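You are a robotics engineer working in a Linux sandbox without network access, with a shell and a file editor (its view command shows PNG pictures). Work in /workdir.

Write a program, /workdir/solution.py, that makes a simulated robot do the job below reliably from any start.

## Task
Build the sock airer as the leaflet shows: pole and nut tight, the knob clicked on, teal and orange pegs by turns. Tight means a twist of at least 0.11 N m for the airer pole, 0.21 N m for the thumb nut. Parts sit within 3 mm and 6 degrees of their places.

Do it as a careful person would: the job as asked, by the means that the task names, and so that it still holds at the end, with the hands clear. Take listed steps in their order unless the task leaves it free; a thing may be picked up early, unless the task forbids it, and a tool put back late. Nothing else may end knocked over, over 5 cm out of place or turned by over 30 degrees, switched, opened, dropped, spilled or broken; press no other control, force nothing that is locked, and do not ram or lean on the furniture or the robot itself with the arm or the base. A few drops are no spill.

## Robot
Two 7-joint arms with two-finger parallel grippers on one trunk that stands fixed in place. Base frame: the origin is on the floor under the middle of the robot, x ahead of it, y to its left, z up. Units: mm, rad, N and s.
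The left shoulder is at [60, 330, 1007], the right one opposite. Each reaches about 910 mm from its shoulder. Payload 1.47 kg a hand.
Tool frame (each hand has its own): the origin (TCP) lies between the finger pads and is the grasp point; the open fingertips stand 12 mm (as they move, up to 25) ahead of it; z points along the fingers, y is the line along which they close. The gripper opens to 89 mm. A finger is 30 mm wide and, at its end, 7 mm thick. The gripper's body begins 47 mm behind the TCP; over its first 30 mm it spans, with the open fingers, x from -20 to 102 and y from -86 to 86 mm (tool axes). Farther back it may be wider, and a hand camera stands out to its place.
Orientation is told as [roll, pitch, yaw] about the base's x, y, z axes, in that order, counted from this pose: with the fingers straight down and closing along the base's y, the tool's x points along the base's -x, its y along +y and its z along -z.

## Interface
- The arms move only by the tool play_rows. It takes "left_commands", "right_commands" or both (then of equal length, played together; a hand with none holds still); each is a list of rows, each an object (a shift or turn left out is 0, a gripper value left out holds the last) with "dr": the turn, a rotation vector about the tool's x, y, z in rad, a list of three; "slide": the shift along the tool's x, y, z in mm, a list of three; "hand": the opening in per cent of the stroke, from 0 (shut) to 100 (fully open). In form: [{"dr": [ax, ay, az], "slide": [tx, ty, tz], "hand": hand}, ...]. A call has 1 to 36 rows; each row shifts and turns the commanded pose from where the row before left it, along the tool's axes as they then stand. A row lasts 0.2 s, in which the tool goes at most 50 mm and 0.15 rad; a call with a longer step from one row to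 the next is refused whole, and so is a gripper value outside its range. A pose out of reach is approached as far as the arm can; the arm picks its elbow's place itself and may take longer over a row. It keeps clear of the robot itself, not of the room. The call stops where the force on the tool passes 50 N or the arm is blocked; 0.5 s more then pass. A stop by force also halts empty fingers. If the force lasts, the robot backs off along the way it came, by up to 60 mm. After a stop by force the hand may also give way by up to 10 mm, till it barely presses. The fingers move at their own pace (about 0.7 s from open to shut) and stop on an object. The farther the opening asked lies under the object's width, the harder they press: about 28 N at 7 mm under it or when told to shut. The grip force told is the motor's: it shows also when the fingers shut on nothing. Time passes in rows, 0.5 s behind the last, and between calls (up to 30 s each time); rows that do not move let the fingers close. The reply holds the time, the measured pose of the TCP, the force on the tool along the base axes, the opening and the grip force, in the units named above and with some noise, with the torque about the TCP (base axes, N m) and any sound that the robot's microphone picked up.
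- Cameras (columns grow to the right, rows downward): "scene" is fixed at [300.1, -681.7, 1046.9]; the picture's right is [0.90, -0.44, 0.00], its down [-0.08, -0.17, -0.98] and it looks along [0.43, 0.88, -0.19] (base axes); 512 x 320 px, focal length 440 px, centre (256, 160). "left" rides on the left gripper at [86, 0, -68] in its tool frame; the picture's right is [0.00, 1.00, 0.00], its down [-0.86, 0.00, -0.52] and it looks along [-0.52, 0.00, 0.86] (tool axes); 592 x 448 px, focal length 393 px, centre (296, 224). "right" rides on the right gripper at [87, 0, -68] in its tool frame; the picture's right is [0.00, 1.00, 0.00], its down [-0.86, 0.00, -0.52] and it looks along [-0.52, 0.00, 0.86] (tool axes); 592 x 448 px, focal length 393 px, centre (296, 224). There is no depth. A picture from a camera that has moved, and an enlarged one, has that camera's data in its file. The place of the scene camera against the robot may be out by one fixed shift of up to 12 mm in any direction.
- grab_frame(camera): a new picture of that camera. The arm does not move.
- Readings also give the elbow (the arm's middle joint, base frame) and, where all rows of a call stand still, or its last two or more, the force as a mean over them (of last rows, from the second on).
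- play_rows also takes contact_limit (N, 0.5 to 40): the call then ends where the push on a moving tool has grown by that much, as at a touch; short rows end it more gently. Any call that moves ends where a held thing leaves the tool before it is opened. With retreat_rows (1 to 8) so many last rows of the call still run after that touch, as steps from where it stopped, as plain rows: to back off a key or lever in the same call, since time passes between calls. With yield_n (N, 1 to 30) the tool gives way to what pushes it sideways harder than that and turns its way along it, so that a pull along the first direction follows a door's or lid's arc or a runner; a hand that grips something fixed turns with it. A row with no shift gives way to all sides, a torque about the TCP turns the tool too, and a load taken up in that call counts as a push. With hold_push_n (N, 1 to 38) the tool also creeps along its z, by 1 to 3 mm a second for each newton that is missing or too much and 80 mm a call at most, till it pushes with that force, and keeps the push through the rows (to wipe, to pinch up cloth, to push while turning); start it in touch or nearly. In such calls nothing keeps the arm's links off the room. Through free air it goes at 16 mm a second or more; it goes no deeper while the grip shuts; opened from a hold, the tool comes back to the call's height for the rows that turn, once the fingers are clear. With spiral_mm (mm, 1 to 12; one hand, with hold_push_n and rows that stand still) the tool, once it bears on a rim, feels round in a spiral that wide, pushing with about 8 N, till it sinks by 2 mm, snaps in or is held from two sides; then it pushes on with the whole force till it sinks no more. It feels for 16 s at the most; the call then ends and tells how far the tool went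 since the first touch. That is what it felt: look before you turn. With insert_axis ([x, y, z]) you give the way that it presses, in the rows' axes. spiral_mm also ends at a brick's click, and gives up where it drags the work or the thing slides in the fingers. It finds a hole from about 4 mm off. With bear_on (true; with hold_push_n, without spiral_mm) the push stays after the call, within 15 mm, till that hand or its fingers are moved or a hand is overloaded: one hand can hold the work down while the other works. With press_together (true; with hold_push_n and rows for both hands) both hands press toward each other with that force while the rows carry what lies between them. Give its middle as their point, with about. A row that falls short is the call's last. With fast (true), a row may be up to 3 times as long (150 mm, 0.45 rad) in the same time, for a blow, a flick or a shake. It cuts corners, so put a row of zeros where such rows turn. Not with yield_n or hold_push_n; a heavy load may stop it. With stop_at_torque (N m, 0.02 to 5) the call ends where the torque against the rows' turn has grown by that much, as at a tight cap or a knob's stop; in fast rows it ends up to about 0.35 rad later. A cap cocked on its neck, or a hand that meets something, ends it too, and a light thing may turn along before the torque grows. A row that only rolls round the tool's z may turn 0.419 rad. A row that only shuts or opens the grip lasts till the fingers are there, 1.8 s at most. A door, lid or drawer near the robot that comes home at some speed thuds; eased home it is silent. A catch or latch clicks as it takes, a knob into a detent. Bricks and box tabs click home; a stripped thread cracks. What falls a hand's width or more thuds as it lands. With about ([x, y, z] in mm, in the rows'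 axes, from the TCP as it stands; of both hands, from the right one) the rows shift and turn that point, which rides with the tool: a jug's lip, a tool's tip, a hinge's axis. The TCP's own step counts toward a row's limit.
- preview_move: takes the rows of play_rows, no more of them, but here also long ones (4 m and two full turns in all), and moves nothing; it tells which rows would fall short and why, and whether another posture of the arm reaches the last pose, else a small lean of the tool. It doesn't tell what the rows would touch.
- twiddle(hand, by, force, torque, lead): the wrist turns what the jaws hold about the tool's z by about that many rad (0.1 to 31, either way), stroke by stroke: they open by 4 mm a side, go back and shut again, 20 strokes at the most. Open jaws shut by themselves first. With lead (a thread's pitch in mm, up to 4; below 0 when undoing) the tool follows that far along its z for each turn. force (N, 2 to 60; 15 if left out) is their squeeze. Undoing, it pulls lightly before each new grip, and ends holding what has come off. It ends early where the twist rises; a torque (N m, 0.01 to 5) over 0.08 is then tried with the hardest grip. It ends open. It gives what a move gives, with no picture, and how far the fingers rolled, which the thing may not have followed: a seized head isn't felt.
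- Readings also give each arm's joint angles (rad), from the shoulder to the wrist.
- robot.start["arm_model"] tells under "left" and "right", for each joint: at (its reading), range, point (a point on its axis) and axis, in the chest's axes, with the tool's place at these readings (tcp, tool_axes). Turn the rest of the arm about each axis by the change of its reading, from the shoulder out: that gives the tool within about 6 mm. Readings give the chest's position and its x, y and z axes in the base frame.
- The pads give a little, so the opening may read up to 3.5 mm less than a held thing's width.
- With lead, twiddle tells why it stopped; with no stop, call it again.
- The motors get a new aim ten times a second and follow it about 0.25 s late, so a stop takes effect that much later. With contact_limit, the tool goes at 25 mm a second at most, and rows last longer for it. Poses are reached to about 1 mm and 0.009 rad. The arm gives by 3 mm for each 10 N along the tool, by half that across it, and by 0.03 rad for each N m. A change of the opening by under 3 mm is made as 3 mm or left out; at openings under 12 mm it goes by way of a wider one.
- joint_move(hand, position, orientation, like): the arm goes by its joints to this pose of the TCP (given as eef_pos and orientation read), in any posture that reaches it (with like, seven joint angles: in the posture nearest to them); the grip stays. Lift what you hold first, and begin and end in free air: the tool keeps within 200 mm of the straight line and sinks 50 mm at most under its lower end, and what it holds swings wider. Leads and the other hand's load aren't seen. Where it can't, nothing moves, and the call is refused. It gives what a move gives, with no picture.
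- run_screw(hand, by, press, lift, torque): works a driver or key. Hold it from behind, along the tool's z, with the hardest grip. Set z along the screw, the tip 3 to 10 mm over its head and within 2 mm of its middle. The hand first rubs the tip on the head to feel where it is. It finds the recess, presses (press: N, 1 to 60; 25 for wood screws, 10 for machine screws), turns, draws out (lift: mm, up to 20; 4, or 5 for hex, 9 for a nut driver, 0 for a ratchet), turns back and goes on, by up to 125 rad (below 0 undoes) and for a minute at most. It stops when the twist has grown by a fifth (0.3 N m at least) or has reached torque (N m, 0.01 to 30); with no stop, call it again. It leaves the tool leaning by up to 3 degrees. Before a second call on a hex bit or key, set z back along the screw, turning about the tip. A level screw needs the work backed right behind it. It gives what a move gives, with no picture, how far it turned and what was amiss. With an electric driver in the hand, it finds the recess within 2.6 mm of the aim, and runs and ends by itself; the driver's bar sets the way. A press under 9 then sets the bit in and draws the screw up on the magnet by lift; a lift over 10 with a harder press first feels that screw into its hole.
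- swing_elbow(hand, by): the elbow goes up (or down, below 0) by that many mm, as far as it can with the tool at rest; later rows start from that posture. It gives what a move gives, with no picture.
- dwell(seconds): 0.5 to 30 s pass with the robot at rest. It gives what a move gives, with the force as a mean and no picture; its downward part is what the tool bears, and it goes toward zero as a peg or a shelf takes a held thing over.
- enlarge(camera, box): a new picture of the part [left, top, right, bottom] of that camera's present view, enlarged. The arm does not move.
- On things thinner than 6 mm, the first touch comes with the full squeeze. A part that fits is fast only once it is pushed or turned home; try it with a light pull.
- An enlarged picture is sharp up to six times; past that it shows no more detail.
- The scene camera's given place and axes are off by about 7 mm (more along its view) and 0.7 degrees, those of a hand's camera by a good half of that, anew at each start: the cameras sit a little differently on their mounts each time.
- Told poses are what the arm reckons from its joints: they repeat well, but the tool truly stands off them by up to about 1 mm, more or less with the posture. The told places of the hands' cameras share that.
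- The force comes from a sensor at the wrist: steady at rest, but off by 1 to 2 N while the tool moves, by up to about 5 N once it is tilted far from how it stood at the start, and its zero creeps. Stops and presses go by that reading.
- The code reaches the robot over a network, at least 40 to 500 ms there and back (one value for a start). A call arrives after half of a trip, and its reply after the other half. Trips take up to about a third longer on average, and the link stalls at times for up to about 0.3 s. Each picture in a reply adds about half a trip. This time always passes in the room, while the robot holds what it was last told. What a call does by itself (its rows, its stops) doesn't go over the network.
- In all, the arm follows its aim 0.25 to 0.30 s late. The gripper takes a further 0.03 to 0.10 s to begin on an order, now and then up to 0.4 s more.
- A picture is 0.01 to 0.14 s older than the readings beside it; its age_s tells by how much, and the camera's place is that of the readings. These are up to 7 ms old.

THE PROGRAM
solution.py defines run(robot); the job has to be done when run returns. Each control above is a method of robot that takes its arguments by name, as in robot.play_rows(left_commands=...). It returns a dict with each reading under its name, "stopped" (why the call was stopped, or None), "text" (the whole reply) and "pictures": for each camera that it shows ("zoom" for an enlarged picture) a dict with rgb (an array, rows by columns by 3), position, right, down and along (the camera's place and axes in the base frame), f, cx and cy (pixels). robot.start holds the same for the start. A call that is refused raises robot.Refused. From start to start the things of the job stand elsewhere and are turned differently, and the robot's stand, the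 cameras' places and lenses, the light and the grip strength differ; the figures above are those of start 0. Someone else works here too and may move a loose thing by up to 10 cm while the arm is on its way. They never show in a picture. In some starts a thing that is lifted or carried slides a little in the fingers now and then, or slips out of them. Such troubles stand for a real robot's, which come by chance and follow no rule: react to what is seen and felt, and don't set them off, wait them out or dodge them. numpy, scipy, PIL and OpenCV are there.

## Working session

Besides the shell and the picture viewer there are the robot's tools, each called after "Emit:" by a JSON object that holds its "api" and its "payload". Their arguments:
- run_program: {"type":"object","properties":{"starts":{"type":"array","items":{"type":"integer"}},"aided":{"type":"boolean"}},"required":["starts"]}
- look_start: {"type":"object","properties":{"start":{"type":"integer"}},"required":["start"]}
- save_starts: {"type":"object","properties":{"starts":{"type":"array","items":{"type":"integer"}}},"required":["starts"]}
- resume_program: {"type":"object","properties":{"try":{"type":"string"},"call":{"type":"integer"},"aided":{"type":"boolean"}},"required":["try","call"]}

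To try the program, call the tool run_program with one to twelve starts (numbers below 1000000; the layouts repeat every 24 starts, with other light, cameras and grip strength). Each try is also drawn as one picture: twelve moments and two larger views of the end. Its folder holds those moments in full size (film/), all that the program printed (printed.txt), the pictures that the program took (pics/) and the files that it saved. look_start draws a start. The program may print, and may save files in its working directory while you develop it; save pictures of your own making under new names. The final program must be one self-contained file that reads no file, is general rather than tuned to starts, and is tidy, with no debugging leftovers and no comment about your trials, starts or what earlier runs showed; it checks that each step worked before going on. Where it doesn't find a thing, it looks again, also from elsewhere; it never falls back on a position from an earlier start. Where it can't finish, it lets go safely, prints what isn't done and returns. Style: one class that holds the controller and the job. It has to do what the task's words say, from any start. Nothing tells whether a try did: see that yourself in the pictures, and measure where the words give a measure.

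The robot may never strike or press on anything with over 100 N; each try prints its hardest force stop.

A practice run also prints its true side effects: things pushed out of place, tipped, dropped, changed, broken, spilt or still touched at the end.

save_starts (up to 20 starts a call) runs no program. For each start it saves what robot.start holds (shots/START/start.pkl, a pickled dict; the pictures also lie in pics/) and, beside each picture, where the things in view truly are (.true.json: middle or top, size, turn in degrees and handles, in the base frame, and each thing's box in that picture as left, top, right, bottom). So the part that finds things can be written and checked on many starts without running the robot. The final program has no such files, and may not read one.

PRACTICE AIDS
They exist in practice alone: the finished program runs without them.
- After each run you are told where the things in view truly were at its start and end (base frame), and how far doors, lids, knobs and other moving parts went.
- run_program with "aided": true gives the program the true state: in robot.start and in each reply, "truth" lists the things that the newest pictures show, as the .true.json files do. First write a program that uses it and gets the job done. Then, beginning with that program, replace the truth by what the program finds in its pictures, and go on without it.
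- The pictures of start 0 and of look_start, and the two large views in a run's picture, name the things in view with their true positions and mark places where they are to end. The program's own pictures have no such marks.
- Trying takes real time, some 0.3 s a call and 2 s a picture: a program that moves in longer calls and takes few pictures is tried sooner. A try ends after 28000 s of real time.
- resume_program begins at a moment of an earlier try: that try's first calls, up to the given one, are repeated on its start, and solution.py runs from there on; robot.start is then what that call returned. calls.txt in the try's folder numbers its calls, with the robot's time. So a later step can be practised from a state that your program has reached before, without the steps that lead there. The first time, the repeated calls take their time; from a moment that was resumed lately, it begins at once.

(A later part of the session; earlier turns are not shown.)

Emit:
{"api": "run_program", "payload": {"starts": [40,41,42,43,44,45,46,48,53], "aided": true}}

```text
start 40: the program ran to its end; ended at 451 s after 140 calls; force stops 0; side effects: none; picture: runs/031_start40/film.png
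truly, at the start (base frame, mm): airer foot middle [716.0, 181.0, 756.0], turned -95.0 degrees; bearing bush middle [843.0, -65.0, 753.0], turned -93.0 degrees; airer hub middle [634.0, 24.0, 752.0], turned -101.0 degrees; airer arm middle [555.0, 412.0, 762.0], turned -107.0 degrees; dolly peg middle [638.0, -91.0, 781.0], turned -91.0 degrees; airer arm middle [595.0, 400.0, 762.0], turned -107.0 degrees; dolly peg middle [638.0, -131.0, 781.0], turned -91.0 degrees; airer arm middle [635.0, 387.0, 762.0], turned -107.0 degrees; dolly peg middle [637.0, -171.0, 781.0], turned -91.0 degrees; airer arm middle [675.0, 374.0, 762.0], turned -107.0 degrees; dolly peg middle [678.0, -91.0, 781.0], turned -91.0 degrees; airer arm middle [715.0, 362.0, 762.0], turned -107.0 degrees; dolly peg middle [678.0, -131.0, 781.0], turned -91.0 degrees; airer arm middle [755.0, 349.0, 762.0], turned -107.0 degrees; dolly peg middle [677.0, -171.0, 781.0], turned -91.0 degrees; clamp disc middle [846.0, 0.0, 753.0], turned -93.0 degrees
truly, at the end (base frame, mm): airer foot middle [611.0, 191.0, 756.0], turned -96.0 degrees; bearing bush middle [611.0, 191.0, 868.0], turned -93.0 degrees; airer hub middle [721.0, 48.0, 752.0], turned -105.0 degrees; airer arm middle [555.0, 412.0, 762.0], turned -107.0 degrees; airer arm middle [595.0, 400.0, 762.0], turned -107.0 degrees; airer arm middle [635.0, 387.0, 762.0], turned -107.0 degrees; dolly peg middle [637.0, -171.0, 781.0], turned -91.0 degrees; airer arm middle [675.0, 374.0, 762.0], turned -107.0 degrees; airer arm middle [715.0, 362.0, 762.0], turned -107.0 degrees; airer arm middle [755.0, 349.0, 762.0], turned -107.0 degrees; clamp disc middle [846.0, 0.0, 753.0], turned -93.0 degrees; airer pole middle [611.0, 191.0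, 851.0], turned -63.0 degrees; thumb nut middle [522.0, 23.0, 747.0], turned -83.0 degrees; top knob middle [553.0, -63.0, 755.0], turned -69.0 degrees; peg block middle [658.0, -131.0, 758.0], turned -91.0 degrees; parts board middle [843.0, -65.0, 751.0], turned -93.0 degrees
module>
  File "solution.py", line 1163, in thread_on
    thing, hand = self.fetch(kind, goal, POLE_TIP - goal[2] + 8)
                  ~~~~~~~~~~^^^^^^^^^^^^^^^^^^^^^^^^^^^^^^^^^^^^
  File "solution.py", line 987, in fetch
    self.take(*self.plan(self.loose(kind), goal, rise))
    ~~~~~~~~~^^^^^^^^^^^^^^^^^^^^^^^^^^^^^^^^^^^^^^^^^^
  File "solution.py", line 1383, in take
    log('   TAKE', hand, thing.kind, thing.place, lean); super().take(hand, thing, lean)
                                                         ~~~~~~~~~~~~^^^^^^^^^^^^^^^^^^^
  File "solution.py", line 973, in take
    raise RuntimeError(f"the fingers missed the {thing.kind}")
RuntimeError: the fingers missed the hub

real 351 cpu 16

start 41: the program ran to its end; ended at 1071 s after 458 calls; force stops 0; side effects: none; picture: runs/031_start41/film.png
truly, at the start (base frame, mm): airer foot middle [687.0, 214.0, 756.0], turned -114.0 degrees; bearing bush middle [817.0, -126.0, 753.0], turned -85.0 degrees; airer hub middle [671.0, 23.0, 752.0], turned -79.0 degrees; airer arm middle [576.0, 559.0, 762.0], turned -118.0 degrees; dolly peg middle [664.0, -104.0, 781.0], turned -64.0 degrees; airer arm middle [613.0, 540.0, 762.0], turned -118.0 degrees; dolly peg middle [682.0, -140.0, 781.0], turned -64.0 degrees; airer arm middle [650.0, 520.0, 762.0], turned -118.0 degrees; dolly peg middle [699.0, -176.0, 781.0], turned -64.0 degrees; airer arm middle [687.0, 501.0, 762.0], turned -118.0 degrees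; dolly peg middle [700.0, -87.0, 781.0], turned -64.0 degrees; airer arm middle [725.0, 481.0, 762.0], turned -118.0 degrees; dolly peg middle [718.0, -123.0, 781.0], turned -64.0 degrees; airer arm middle [762.0, 462.0, 762.0], turned -118.0 degrees; dolly peg middle [735.0, -159.0, 781.0], turned -64.0 degrees; clamp disc middle [812.0, -61.0, 753.0], turned -85.0 degrees
truly, at the end (base frame, mm): airer foot middle [592.0, 271.0, 756.0], turned -110.0 degrees; airer hub middle [592.0, 271.0, 885.0], turned -36.0 degrees; airer arm middle [575.0, 558.0, 762.0], turned -117.0 degrees; dolly peg middle [661.0, -112.0, 799.0], turned -61.0 degrees; airer arm middle [649.0, 230.0, 892.0], turned -36.0 degrees; dolly peg middle [681.0, -140.0, 781.0], turned -64.0 degrees; airer arm middle [657.0, 300.0, 892.0], turned 24.0 degrees; dolly peg middle [699.0, -176.0, 782.0], turned -51.0 degrees; airer arm middle [599.0, 341.0, 892.0], turned 84.0 degrees; dolly peg middle [613.0, -103.0, 747.0], turned -173.0 degrees; airer arm middle [585.0, 201.0, 892.0], turned -96.0 degrees; dolly peg middle [598.0, -186.0, 747.0], turned -56.0 degrees; airer arm middle [528.0, 242.0, 892.0], turned -156.0 degrees; dolly peg middle [735.0, -158.0, 781.0], turned -64.0 degrees; clamp disc middle [812.0, -61.0, 753.0], turned -85.0 degrees; airer pole middle [592.0, 271.0, 851.0], turned -49.0 degrees
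real 774 cpu 24

start 42: the program ran to its end; ended at 1021 s after 447 calls; force stops 0; side effects: none; picture: runs/031_start42/film.png
truly, at the start (base frame, mm): airer foot middle [735.0, 196.0, 756.0], turned -101.0 degrees; bearing bush middle [838.0, -17.0, 753.0], turned -54.0 degrees; airer hub middle [667.0, -46.0, 752.0], turned -64.0 degrees; airer arm middle [531.0, 455.0, 762.0], turned -100.0 degrees; dolly peg middle [665.0, -134.0, 781.0], turned -89.0 degrees; airer arm middle [572.0, 448.0, 762.0], turned -100.0 degrees; dolly peg middle [665.0, -174.0, 781.0], turned -89.0 degrees; airer arm middle [614.0, 441.0, 762.0], turned -100.0 degrees; dolly peg middle [666.0, -214.0, 781.0], turned -89.0 degrees; airer arm middle [655.0, 434.0, 762.0], turned -100.0 degrees; dolly peg middle [705.0, -134.0, 781.0], turned -89.0 degrees; airer arm middle [696.0, 426.0, 762.0], turned -100.0 degrees; dolly peg middle [705.0, -174.0, 781.0], turned -89.0 degrees; airer arm middle [738.0, 419.0, 762.0], turned -100.0 degrees; dolly peg middle [706.0, -214.0, 781.0], turned -89.0 degrees; clamp disc middle [800.0, 35.0, 753.0], turned -54.0 degrees
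truly, at the end (base frame, mm): airer foot middle [600.0, 210.0, 756.0], turned -103.0 degrees; airer hub middle [601.0, 210.0, 885.0], turned -41.0 degrees; airer arm middle [556.0, 451.0, 780.0], turned -57.0 degrees; dolly peg middle [665.0, -134.0, 781.0], turned -89.0 degrees; airer arm middle [654.0, 163.0, 891.0], turned -41.0 degrees; dolly peg middle [665.0, -174.0, 781.0], turned -89.0 degrees; airer arm middle [587.0, 140.0, 892.0], turned -101.0 degrees; dolly peg middle [666.0, -214.0, 781.0], turned -89.0 degrees; airer arm middle [619.0, 329.0, 747.0], turned 111.0 degrees; dolly peg middle [705.0, -134.0, 781.0], turned -89.0 degrees; airer arm middle [615.0, 279.0, 893.0], turned 79.0 degrees; dolly peg middle [705.0, -174.0, 781.0], turned -89.0 degrees; airer arm middle [776.0, 428.0, 751.0], turned -7.0 degrees; dolly peg middle [706.0, -214.0, 781.0], turned -89.0 degrees; clamp disc middle [800.0, 34.0, 753.0], turned -50.0 degrees; airer pole middle [600.0, 210.0, 851.0], turned -27.0 degrees
real 712 cpu 21

start 43: the program ran to its end; ended at 887 s after 319 calls; force stops 0; side effects: none; picture: runs/031_start43/film.png
truly, at the start (base frame, mm): airer foot middle [719.0, 216.0, 756.0], turned -108.0 degrees; bearing bush middle [839.0, -104.0, 753.0], turned -55.0 degrees; airer hub middle [597.0, 68.0, 752.0], turned -100.0 degrees; airer arm middle [581.0, 414.0, 762.0], turned -74.0 degrees; dolly peg middle [672.0, -141.0, 781.0], turned -102.0 degrees; airer arm middle [622.0, 426.0, 762.0], turned -74.0 degrees; dolly peg middle [664.0, -180.0, 781.0], turned -102.0 degrees; airer arm middle [662.0, 437.0, 762.0], turned -74.0 degrees; dolly peg middle [655.0, -219.0, 781.0], turned -102.0 degrees; airer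 arm middle [703.0, 448.0, 762.0], turned -74.0 degrees; dolly peg middle [711.0, -149.0, 781.0], turned -102.0 degrees; airer arm middle [743.0, 460.0, 762.0], turned -74.0 degrees; dolly peg middle [703.0, -188.0, 781.0], turned -102.0 degrees; airer arm middle [784.0, 471.0, 762.0], turned -74.0 degrees; dolly peg middle [695.0, -228.0, 781.0], turned -102.0 degrees; clamp disc middle [802.0, -51.0, 753.0], turned -55.0 degrees
truly, at the end (base frame, mm): airer foot middle [610.0, 199.0, 756.0], turned -112.0 degrees; bearing bush middle [886.0, -74.0, 745.0], turned 13.0 degrees; airer hub middle [523.0, 282.0, 752.0], turned -73.0 degrees; airer arm middle [581.0, 414.0, 762.0], turned -74.0 degrees; dolly peg middle [672.0, -141.0, 781.0], turned -102.0 degrees; airer arm middle [622.0, 426.0, 762.0], turned -74.0 degrees; dolly peg middle [664.0, -180.0, 781.0], turned -102.0 degrees; airer arm middle [662.0, 437.0, 762.0], turned -74.0 degrees; dolly peg middle [655.0, -219.0, 781.0], turned -102.0 degrees; airer arm middle [703.0, 448.0, 762.0], turned -74.0 degrees; dolly peg middle [711.0, -149.0, 781.0], turned -102.0 degrees; airer arm middle [743.0, 460.0, 762.0], turned -74.0 degrees; dolly peg middle [703.0, -188.0, 781.0], turned -102.0 degrees; airer arm middle [784.0, 471.0, 762.0], turned -74.0 degrees; dolly peg middle [695.0, -228.0, 781.0], turned -102.0 degrees; clamp disc middle [771.0, -14.0, 750.0], turned 131.0 degrees
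Setback while trying to place the foot: the foot isn't where it was.
real 566 cpu 55

start 44: the program ran to its end; ended at 1133 s after 449 calls; force stops 0; side effects: airer nut on the floor; picture: runs/031_start44/film.png
truly, at the start (base frame, mm): airer foot middle [740.0, 206.0, 756.0], turned -119.0 degrees; bearing bush middle [803.0, -27.0, 753.0], turned -70.0 degrees; airer hub middle [685.0, 22.0, 752.0], turned -95.0 degrees; airer arm middle [593.0, 393.0, 762.0], turned -74.0 degrees; dolly peg middle [628.0, -92.0, 781.0], turned -71.0 degrees; airer arm middle [633.0, 404.0, 762.0], turned -74.0 degrees; dolly peg middle [641.0, -130.0, 781.0], turned -71.0 degrees; airer arm middle [674.0, 415.0, 762.0], turned -74.0 degrees; dolly peg middle [654.0, -167.0, 781.0], turned -71.0 degrees; airer arm middle [714.0, 427.0, 762.0], turned -74.0 degrees; dolly peg middle [666.0, -79.0, 781.0], turned -71.0 degrees; airer arm middle [754.0, 438.0, 762.0], turned -74.0 degrees; dolly peg middle [679.0, -116.0, 781.0], turned -71.0 degrees; airer arm middle [795.0, 449.0, 762.0], turned -74.0 degrees; dolly peg middle [692.0, -154.0, 781.0], turned -71.0 degrees; clamp disc middle [782.0, 34.0, 753.0], turned -70.0 degrees
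truly, at the end (base frame, mm): airer foot middle [610.0, 221.0, 756.0], turned -119.0 degrees; bearing bush middle [610.0, 221.0, 868.0], turned -51.0 degrees; airer hub middle [610.0, 221.0, 885.0], turned -100.0 degrees; airer arm middle [598.0, 151.0, 891.0], turned -100.0 degrees; dolly peg middle [628.0, -92.0, 781.0], turned -71.0 degrees; airer arm middle [641.0, 422.0, 762.0], turned -70.0 degrees; dolly peg middle [641.0, -130.0, 781.0], turned -71.0 degrees; airer arm middle [622.0, 290.0, 894.0], turned 80.0 degrees; dolly peg middle [654.0, -167.0, 781.0], turned -71.0 degrees; airer arm middle [544.0, 196.0, 890.0], turned -160.0 degrees; dolly peg middle [666.0, -79.0, 781.0], turned -71.0 degrees; airer arm middle [817.0, 449.0, 748.0], turned 105.0 degrees; dolly peg middle [679.0, -116.0, 781.0], turned -71.0 degrees; airer arm middle [710.0, 372.0, 765.0], turned 163.0 degrees; dolly peg middle [692.0, -154.0, 781.0], turned -71.0 degrees; clamp disc middle [704.0, 93.0, 745.0], turned -70.0 degrees
real 789 cpu 37

start 45: the program ran to its end; ended at 1203 s after 456 calls; force stops 0; side effects: airer nut on the floor; picture: runs/031_start45/film.png
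truly, at the start (base frame, mm): airer foot middle [692.0, 192.0, 756.0], turned -60.0 degrees; bearing bush middle [806.0, -111.0, 753.0], turned -74.0 degrees; airer hub middle [631.0, 28.0, 752.0], turned -117.0 degrees; airer arm middle [594.0, 473.0, 762.0], turned -99.0 degrees; dolly peg middle [652.0, -124.0, 781.0], turned -101.0 degrees; airer arm middle [635.0, 466.0, 762.0], turned -99.0 degrees; dolly peg middle [644.0, -163.0, 781.0], turned -101.0 degrees; airer arm middle [677.0, 460.0, 762.0], turned -99.0 degrees; dolly peg middle [637.0, -203.0, 781.0], turned -101.0 degrees; airer arm middle [718.0, 454.0, 762.0], turned -99.0 degrees; dolly peg middle [691.0, -132.0, 781.0], turned -101.0 degrees; airer arm middle [760.0, 447.0, 762.0], turned -99.0 degrees; dolly peg middle [684.0, -171.0, 781.0], turned -101.0 degrees; airer arm middle [801.0, 441.0, 762.0], turned -99.0 degrees; dolly peg middle [676.0, -210.0, 781.0], turned -101.0 degrees; clamp disc middle [788.0, -49.0, 753.0], turned -74.0 degrees
truly, at the end (base frame, mm): airer foot middle [610.0, 190.0, 756.0], turned -62.0 degrees; airer hub middle [610.0, 190.0, 885.0], turned -103.0 degrees; airer arm middle [626.0, 258.0, 894.0], turned 77.0 degrees; dolly peg middle [652.0, -124.0, 781.0], turned -101.0 degrees; airer arm middle [593.0, 121.0, 891.0], turned -103.0 degrees; dolly peg middle [644.0, -163.0, 781.0], turned -101.0 degrees; airer arm middle [636.0, 366.0, 747.0], turned 151.0 degrees; dolly peg middle [637.0, -203.0, 781.0], turned -101.0 degrees; airer arm middle [542.0, 170.0, 890.0], turned -163.0 degrees; dolly peg middle [691.0, -132.0, 781.0], turned -101.0 degrees; airer arm middle [758.0, 447.0, 770.0], turned -109.0 degrees; dolly peg middle [684.0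, -171.0, 781.0], turned -101.0 degrees; airer arm middle [699.0, 466.0, 780.0], turned -105.0 degrees; dolly peg middle [676.0, -210.0, 781.0], turned -101.0 degrees; clamp disc middle [642.0, 101.0, 745.0], turned -65.0 degrees; airer pole middle [610.0, 190.0, 851.0], turned -42.0 degrees
real 804 cpu 22

start 46: the program ran to its end; ended at 1150 s after 478 calls; force stops 0; side effects: none; picture: runs/031_start46/film.png
truly, at the start (base frame, mm): airer foot middle [709.0, 177.0, 756.0], turned -97.0 degrees; bearing bush middle [809.0, -106.0, 753.0], turned -82.0 degrees; airer hub middle [614.0, 0.0, 752.0], turned -100.0 degrees; airer arm middle [544.0, 374.0, 762.0], turned -76.0 degrees; dolly peg middle [687.0, -82.0, 781.0], turned -123.0 degrees; airer arm middle [585.0, 384.0, 762.0], turned -76.0 degrees; dolly peg middle [665.0, -115.0, 781.0], turned -123.0 degrees; airer arm middle [626.0, 394.0, 762.0], turned -76.0 degrees; dolly peg middle [643.0, -149.0, 781.0], turned -123.0 degrees; airer arm middle [667.0, 404.0, 762.0], turned -76.0 degrees; dolly peg middle [720.0, -104.0, 781.0], turned -123.0 degrees; airer arm middle [708.0, 414.0, 762.0], turned -76.0 degrees; dolly peg middle [699.0, -137.0, 781.0], turned -123.0 degrees; airer arm middle [748.0, 424.0, 762.0], turned -76.0 degrees; dolly peg middle [677.0, -171.0, 781.0], turned -123.0 degrees; clamp disc middle [800.0, -42.0, 753.0], turned -82.0 degrees
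truly, at the end (base frame, mm): airer foot middle [619.0, 189.0, 756.0], turned -102.0 degrees; bearing bush middle [619.0, 189.0, 868.0], turned -116.0 degrees; airer hub middle [620.0, 189.0, 885.0], turned -103.0 degrees; airer arm middle [636.0, 258.0, 892.0], turned 77.0 degrees; dolly peg middle [678.0, 5.0, 747.0], turned -170.0 degrees; airer arm middle [604.0, 120.0, 892.0], turned -103.0 degrees; dolly peg middle [577.0, 40.0, 747.0], turned -139.0 degrees; airer arm middle [672.0, 141.0, 892.0], turned -43.0 degrees; dolly peg middle [643.0, -149.0, 782.0], turned -127.0 degrees; airer arm middle [568.0, 237.0, 892.0], turned 137.0 degrees; dolly peg middle [631.0, 111.0, 747.0], turned 107.0 degrees; airer arm middle [552.0, 168.0, 892.0], turned -163.0 degrees; dolly peg middle [699.0, -137.0, 781.0], turned -123.0 degrees; airer arm middle [692.0, 306.0, 748.0], turned -124.0 degrees; dolly peg middle [677.0, -171.0, 781.0], turned -123.0 degrees; clamp disc middle [800.0, -42.0, 753.0], turned -82.0 degrees
Setback while trying to place the foot: the fingers missed the foot.
real 827 cpu 52

start 48: the program ran to its end; ended at 626 s after 266 calls; force stops 0; side effects: airer knob on the floor; picture: runs/031_start48/film.png
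truly, at the start (base frame, mm): airer foot middle [732.0, 185.0, 756.0], turned -97.0 degrees; bearing bush middle [795.0, -60.0, 753.0], turned -78.0 degrees; airer hub middle [614.0, -10.0, 752.0], turned -104.0 degrees; airer arm middle [555.0, 367.0, 762.0], turned -86.0 degrees; dolly peg middle [650.0, -127.0, 781.0], turned -106.0 degrees; airer arm middle [597.0, 370.0, 762.0], turned -86.0 degrees; dolly peg middle [639.0, -165.0, 781.0], turned -106.0 degrees; airer arm middle [639.0, 372.0, 762.0], turned -86.0 degrees; dolly peg middle [628.0, -204.0, 781.0], turned -106.0 degrees; airer arm middle [681.0, 375.0, 762.0], turned -86.0 degrees; dolly peg middle [689.0, -137.0, 781.0], turned -106.0 degrees; airer arm middle [723.0, 378.0, 762.0], turned -86.0 degrees; dolly peg middle [678.0, -176.0, 781.0], turned -106.0 degrees; airer arm middle [765.0, 381.0, 762.0], turned -86.0 degrees; dolly peg middle [667.0, -214.0, 781.0], turned -106.0 degrees; clamp disc middle [781.0, 4.0, 753.0], turned -78.0 degrees
truly, at the end (base frame, mm): airer foot middle [620.0, 189.0, 756.0], turned -98.0 degrees; bearing bush middle [794.0, -60.0, 753.0], turned -78.0 degrees; airer hub middle [565.0, -140.0, 752.0], turned -96.0 degrees; airer arm middle [555.0, 367.0, 762.0], turned -86.0 degrees; dolly peg middle [650.0, -127.0, 781.0], turned -106.0 degrees; airer arm middle [597.0, 370.0, 762.0], turned -86.0 degrees; dolly peg middle [639.0, -166.0, 781.0], turned -106.0 degrees; airer arm middle [639.0, 372.0, 762.0], turned -86.0 degrees; dolly peg middle [628.0, -204.0, 781.0], turned -106.0 degrees; airer arm middle [681.0, 375.0, 762.0], turned -86.0 degrees; dolly peg middle [689.0, -138.0, 781.0], turned -106.0 degrees; airer arm middle [723.0,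 378.0, 762.0], turned -86.0 degrees; dolly peg middle [678.0, -177.0, 781.0], turned -106.0 degrees; airer arm middle [765.0, 381.0, 762.0], turned -86.0 degrees; dolly peg middle [667.0, -215.0, 781.0], turned -106.0 degrees; clamp disc middle [780.0, 7.0, 753.0], turned -66.0 degrees
real 435 cpu 30

start 53: the program ran to its end; ended at 1056 s after 456 calls; force stops 0; side effects: airer knob on the floor; picture: runs/031_start53/film.png
truly, at the start (base frame, mm): airer foot middle [716.0, 162.0, 756.0], turned -60.0 degrees; bearing bush middle [778.0, -68.0, 753.0], turned -91.0 degrees; airer hub middle [688.0, 2.0, 752.0], turned -73.0 degrees; airer arm middle [582.0, 464.0, 762.0], turned -68.0 degrees; dolly peg middle [629.0, -99.0, 781.0], turned -66.0 degrees; airer arm middle [621.0, 479.0, 762.0], turned -68.0 degrees; dolly peg middle [645.0, -135.0, 781.0], turned -66.0 degrees; airer arm middle [660.0, 495.0, 762.0], turned -68.0 degrees; dolly peg middle [661.0, -172.0, 781.0], turned -66.0 degrees; airer arm middle [699.0, 510.0, 762.0], turned -68.0 degrees; dolly peg middle [665.0, -83.0, 781.0], turned -66.0 degrees; airer arm middle [738.0, 526.0, 762.0], turned -68.0 degrees; dolly peg middle [682.0, -119.0, 781.0], turned -66.0 degrees; airer arm middle [777.0, 541.0, 762.0], turned -68.0 degrees; dolly peg middle [698.0, -156.0, 781.0], turned -66.0 degrees; clamp disc middle [779.0, -3.0, 753.0], turned -91.0 degrees
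truly, at the end (base frame, mm): airer foot middle [610.0, 180.0, 756.0], turned -61.0 degrees; airer hub middle [610.0, 180.0, 885.0], turned -45.0 degrees; airer arm middle [592.0, 112.0, 892.0], turned -105.0 degrees; dolly peg middle [629.0, -99.0, 781.0], turned -66.0 degrees; airer arm middle [629.0, 481.0, 762.0], turned -71.0 degrees; dolly peg middle [645.0, -135.0, 781.0], turned -66.0 degrees; airer arm middle [629.0, 248.0, 893.0], turned 75.0 degrees; dolly peg middle [661.0, -172.0, 781.0], turned -66.0 degrees; airer arm middle [660.0, 130.0, 892.0], turned -45.0 degrees; dolly peg middle [665.0, -83.0, 781.0], turned -66.0 degrees; airer arm middle [678.0, 392.0, 755.0], turned -96.0 degrees; dolly peg middle [682.0, -119.0, 781.0], turned -66.0 degrees; airer arm middle [737.0, 539.0, 753.0], turned -157.0 degrees; dolly peg middle [698.0, -156.0, 781.0], turned -66.0 degrees; clamp disc middle [775.0, 1.0, 753.0], turned -85.0 degrees; airer pole middle [610.0, 180.0, 851.0], turned -63.0 degrees
real 738 cpu 23
```

```bash
cd /workdir; wc -l dev/*.py; cat dev/build.sh; cat dev/opts.py; cat dev/p1_geom.py
```

```text
  122 dev/base.py
   66 dev/exp.py
   47 dev/lib.py
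    1 dev/opts.py
  140 dev/p1_geom.py
  417 dev/p2_vision.py
  346 dev/p3_control.py
  421 dev/p4_job.py
  101 dev/p9_dev.py
    5 dev/sub.py
   77 dev/vis0.py
 1743 total
#!/bin/bash
cd /workdir
cat dev/p1_geom.py dev/p2_vision.py dev/p3_control.py dev/p4_job.py > solution.py
if [ "$1" != final ]; then cat dev/p9_dev.py >> solution.py; fi
python3 -c "import ast;ast.parse(open('/workdir/solution.py').read())"
STOP=2;RETRY=True;AFTER=open('/workdir/dev/exp.py').read()
"""Builds the sock airer: foot, pole, bush, hub, six arms, disc, nut, knob and six pegs."""
from contextlib import suppress
from types import SimpleNamespace

import cv2
import numpy as np
from scipy.ndimage import gaussian_filter1d
from scipy.spatial.transform import Rotation

UP = np.array([0.0, 0.0, 1.0])
UPRIGHT = np.eye(3)
HANDS = ("left", "right")
TABLE = 740.0

# The arm: shoulder to wrist when stretched, and where the wrist lies from the TCP.
ARM_SPAN, WRIST_BACK, WRIST_ASIDE = 649.0, 247.0, 76.0
PLAIN_POSTURE = [0.0, 0.0, 0.0, 1.5, 0.0, 1.0, 0.0]
STROKE = 88.8
LOOK_DOWN = 0.544  # with the tool leaning by this, its camera looks straight down
FINGERS_DOWN = np.diag([1.0, -1.0, -1.0])
TOLD_ZERO = np.diag([-1.0, 1.0, -1.0])


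# ---------------------------------------------------------------- geometry

def rot(vector):
    return Rotation.from_rotvec(np.asarray(vector, float)).as_matrix()


def rotvec(matrix):
    return Rotation.from_matrix(matrix).as_rotvec()


def yawed(angle):
    return rot(np.multiply.outer(angle, UP))


def unit(vector):
    vector = np.asarray(vector, float)
    return vector / (np.linalg.norm(vector, axis=-1, keepdims=True) + 1e-12)


def toward(angle):
    return np.array([np.cos(angle), np.sin(angle), 0.0])


def bearing(vector):
    return float(np.arctan2(vector[1], vector[0]))


def wrap(angle, period=2 * np.pi):
    return (angle + period / 2) % period - period / 2


def level(point, z):
    return np.array([point[0], point[1], z], float)


def apart(a, b):
    """Distance seen from above."""
    return float(np.hypot(a[0] - b[0], a[1] - b[1]))


def swing(a, b):
    """The shortest turn, as a rotation vector, that takes direction a to direction b."""
    axis = np.cross(a, b)
    return unit(axis) * np.arctan2(np.linalg.norm(axis), np.dot(a, b))


def attitude(heading, lean=0.0, lean_to=None):
    """Tool axes: fingers down, camera toward heading, then leaning so that the fingers point toward lean_to."""
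    lean_to = heading if lean_to is None else lean_to
    return rot(-lean * toward(lean_to + np.pi / 2)) @ yawed(heading) @ FINGERS_DOWN


def heading_and_lean(axes):
    """The heading of tool axes, and their lean as a rotation vector counted from that heading."""
    lean = swing(-UP, axes[:, 2])
    heading = bearing((rot(-lean) @ axes)[:, 0])
    return heading, yawed(-heading) @ lean


def wrist_point(shoulder, position, axes):
    behind = position - WRIST_BACK * axes[:, 2]
    aside = shoulder - behind
    return behind + WRIST_ASIDE * unit(aside - (aside @ axes[:, 2]) * axes[:, 2])


def forearm_gaps(points, shoulder, position, axes):
    """Each point's distance from the wrist and forearm, with room for the elbow's swing."""
    wrist = wrist_point(shoulder, position, axes)
    way = unit(shoulder - wrist)
    along = np.clip((points - wrist) @ way, 0, 400)
    return np.linalg.norm(points - wrist - along[:, None] * way, axis=1) - np.interp(along, [0, 150], [58, 75])


def spare_reach(shoulder, position, axes):
    return ARM_SPAN - np.linalg.norm(wrist_point(shoulder, position, axes) - shoulder)


def within_reach(shoulder, position, axes, spare=5.0):
    """The position, drawn toward the shoulder as far as the arm needs."""
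    while spare_reach(shoulder, position, axes) < spare and apart(position, shoulder) > 300:
        position = position + 2.0 * toward(bearing(shoulder - position))
    return position


def tip_ahead(width):
    """How far the fingertips stand ahead of the TCP at that opening."""
    return np.sqrt(55.0 ** 2 - (width / 2 - 8.9) ** 2) - 29.5


def gripper_boxes(width):
    """The hand with its camera and wrist, as boxes in the tool's axes."""
    tip = tip_ahead(width)
    fingers = [[(-half, half), sorted((side * width / 2, side * (width / 2 + thick))), (tip - end, tip - start)]
               for side in (-1, 1)
               for half, thick, start, end in ((15.5, 7, 0, 12), (15.5, 13, 12, 42), (16, 24, 42, 58), (20, 48, 58, 95))]
    body = [[(-21, 29), (-51, 51), (-80, -44)], [(-38, 38), (-51, 51), (-152, -80)], [(-57, -32), (-18, 18), (-122, -81)],
            [(72, 114), (-22, 22), (-108, -60)], [(37, 82), (-10, 10), (-135, -92)], [(-40, 40), (-40, 40), (-290, -152)]]
    return np.array(fingers + body, float)


def box_gaps(points, origin, axes, boxes):
    """Each point's distance from the nearest of the boxes."""
    local = ((points - origin) @ axes)[:, None]
    outside = np.maximum(np.maximum(boxes[..., 0] - local, local - boxes[..., 1]), 0)
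    return np.sqrt(np.einsum("pbk,pbk->pb", outside, outside).min(axis=1))


def lowest(origin, axes, boxes):
    return origin[2] + np.min(boxes * axes[2][:, None], axis=2).sum(axis=1).min()


def screened(eye, points, origin, axes, boxes):
    """Which points the boxes hide from the eye."""
    start, way = (eye - origin) @ axes, ((points - eye) @ axes)[:, None, :, None]
    cuts = (boxes - start[:, None]) / np.where(np.abs(way) < 1e-9, 1e-9, way)
    enter, leave = cuts.min(axis=3).max(axis=2), cuts.max(axis=3).min(axis=2)
    return np.any((enter < leave) & (enter < 0.995) & (leave > 0), axis=1)
```

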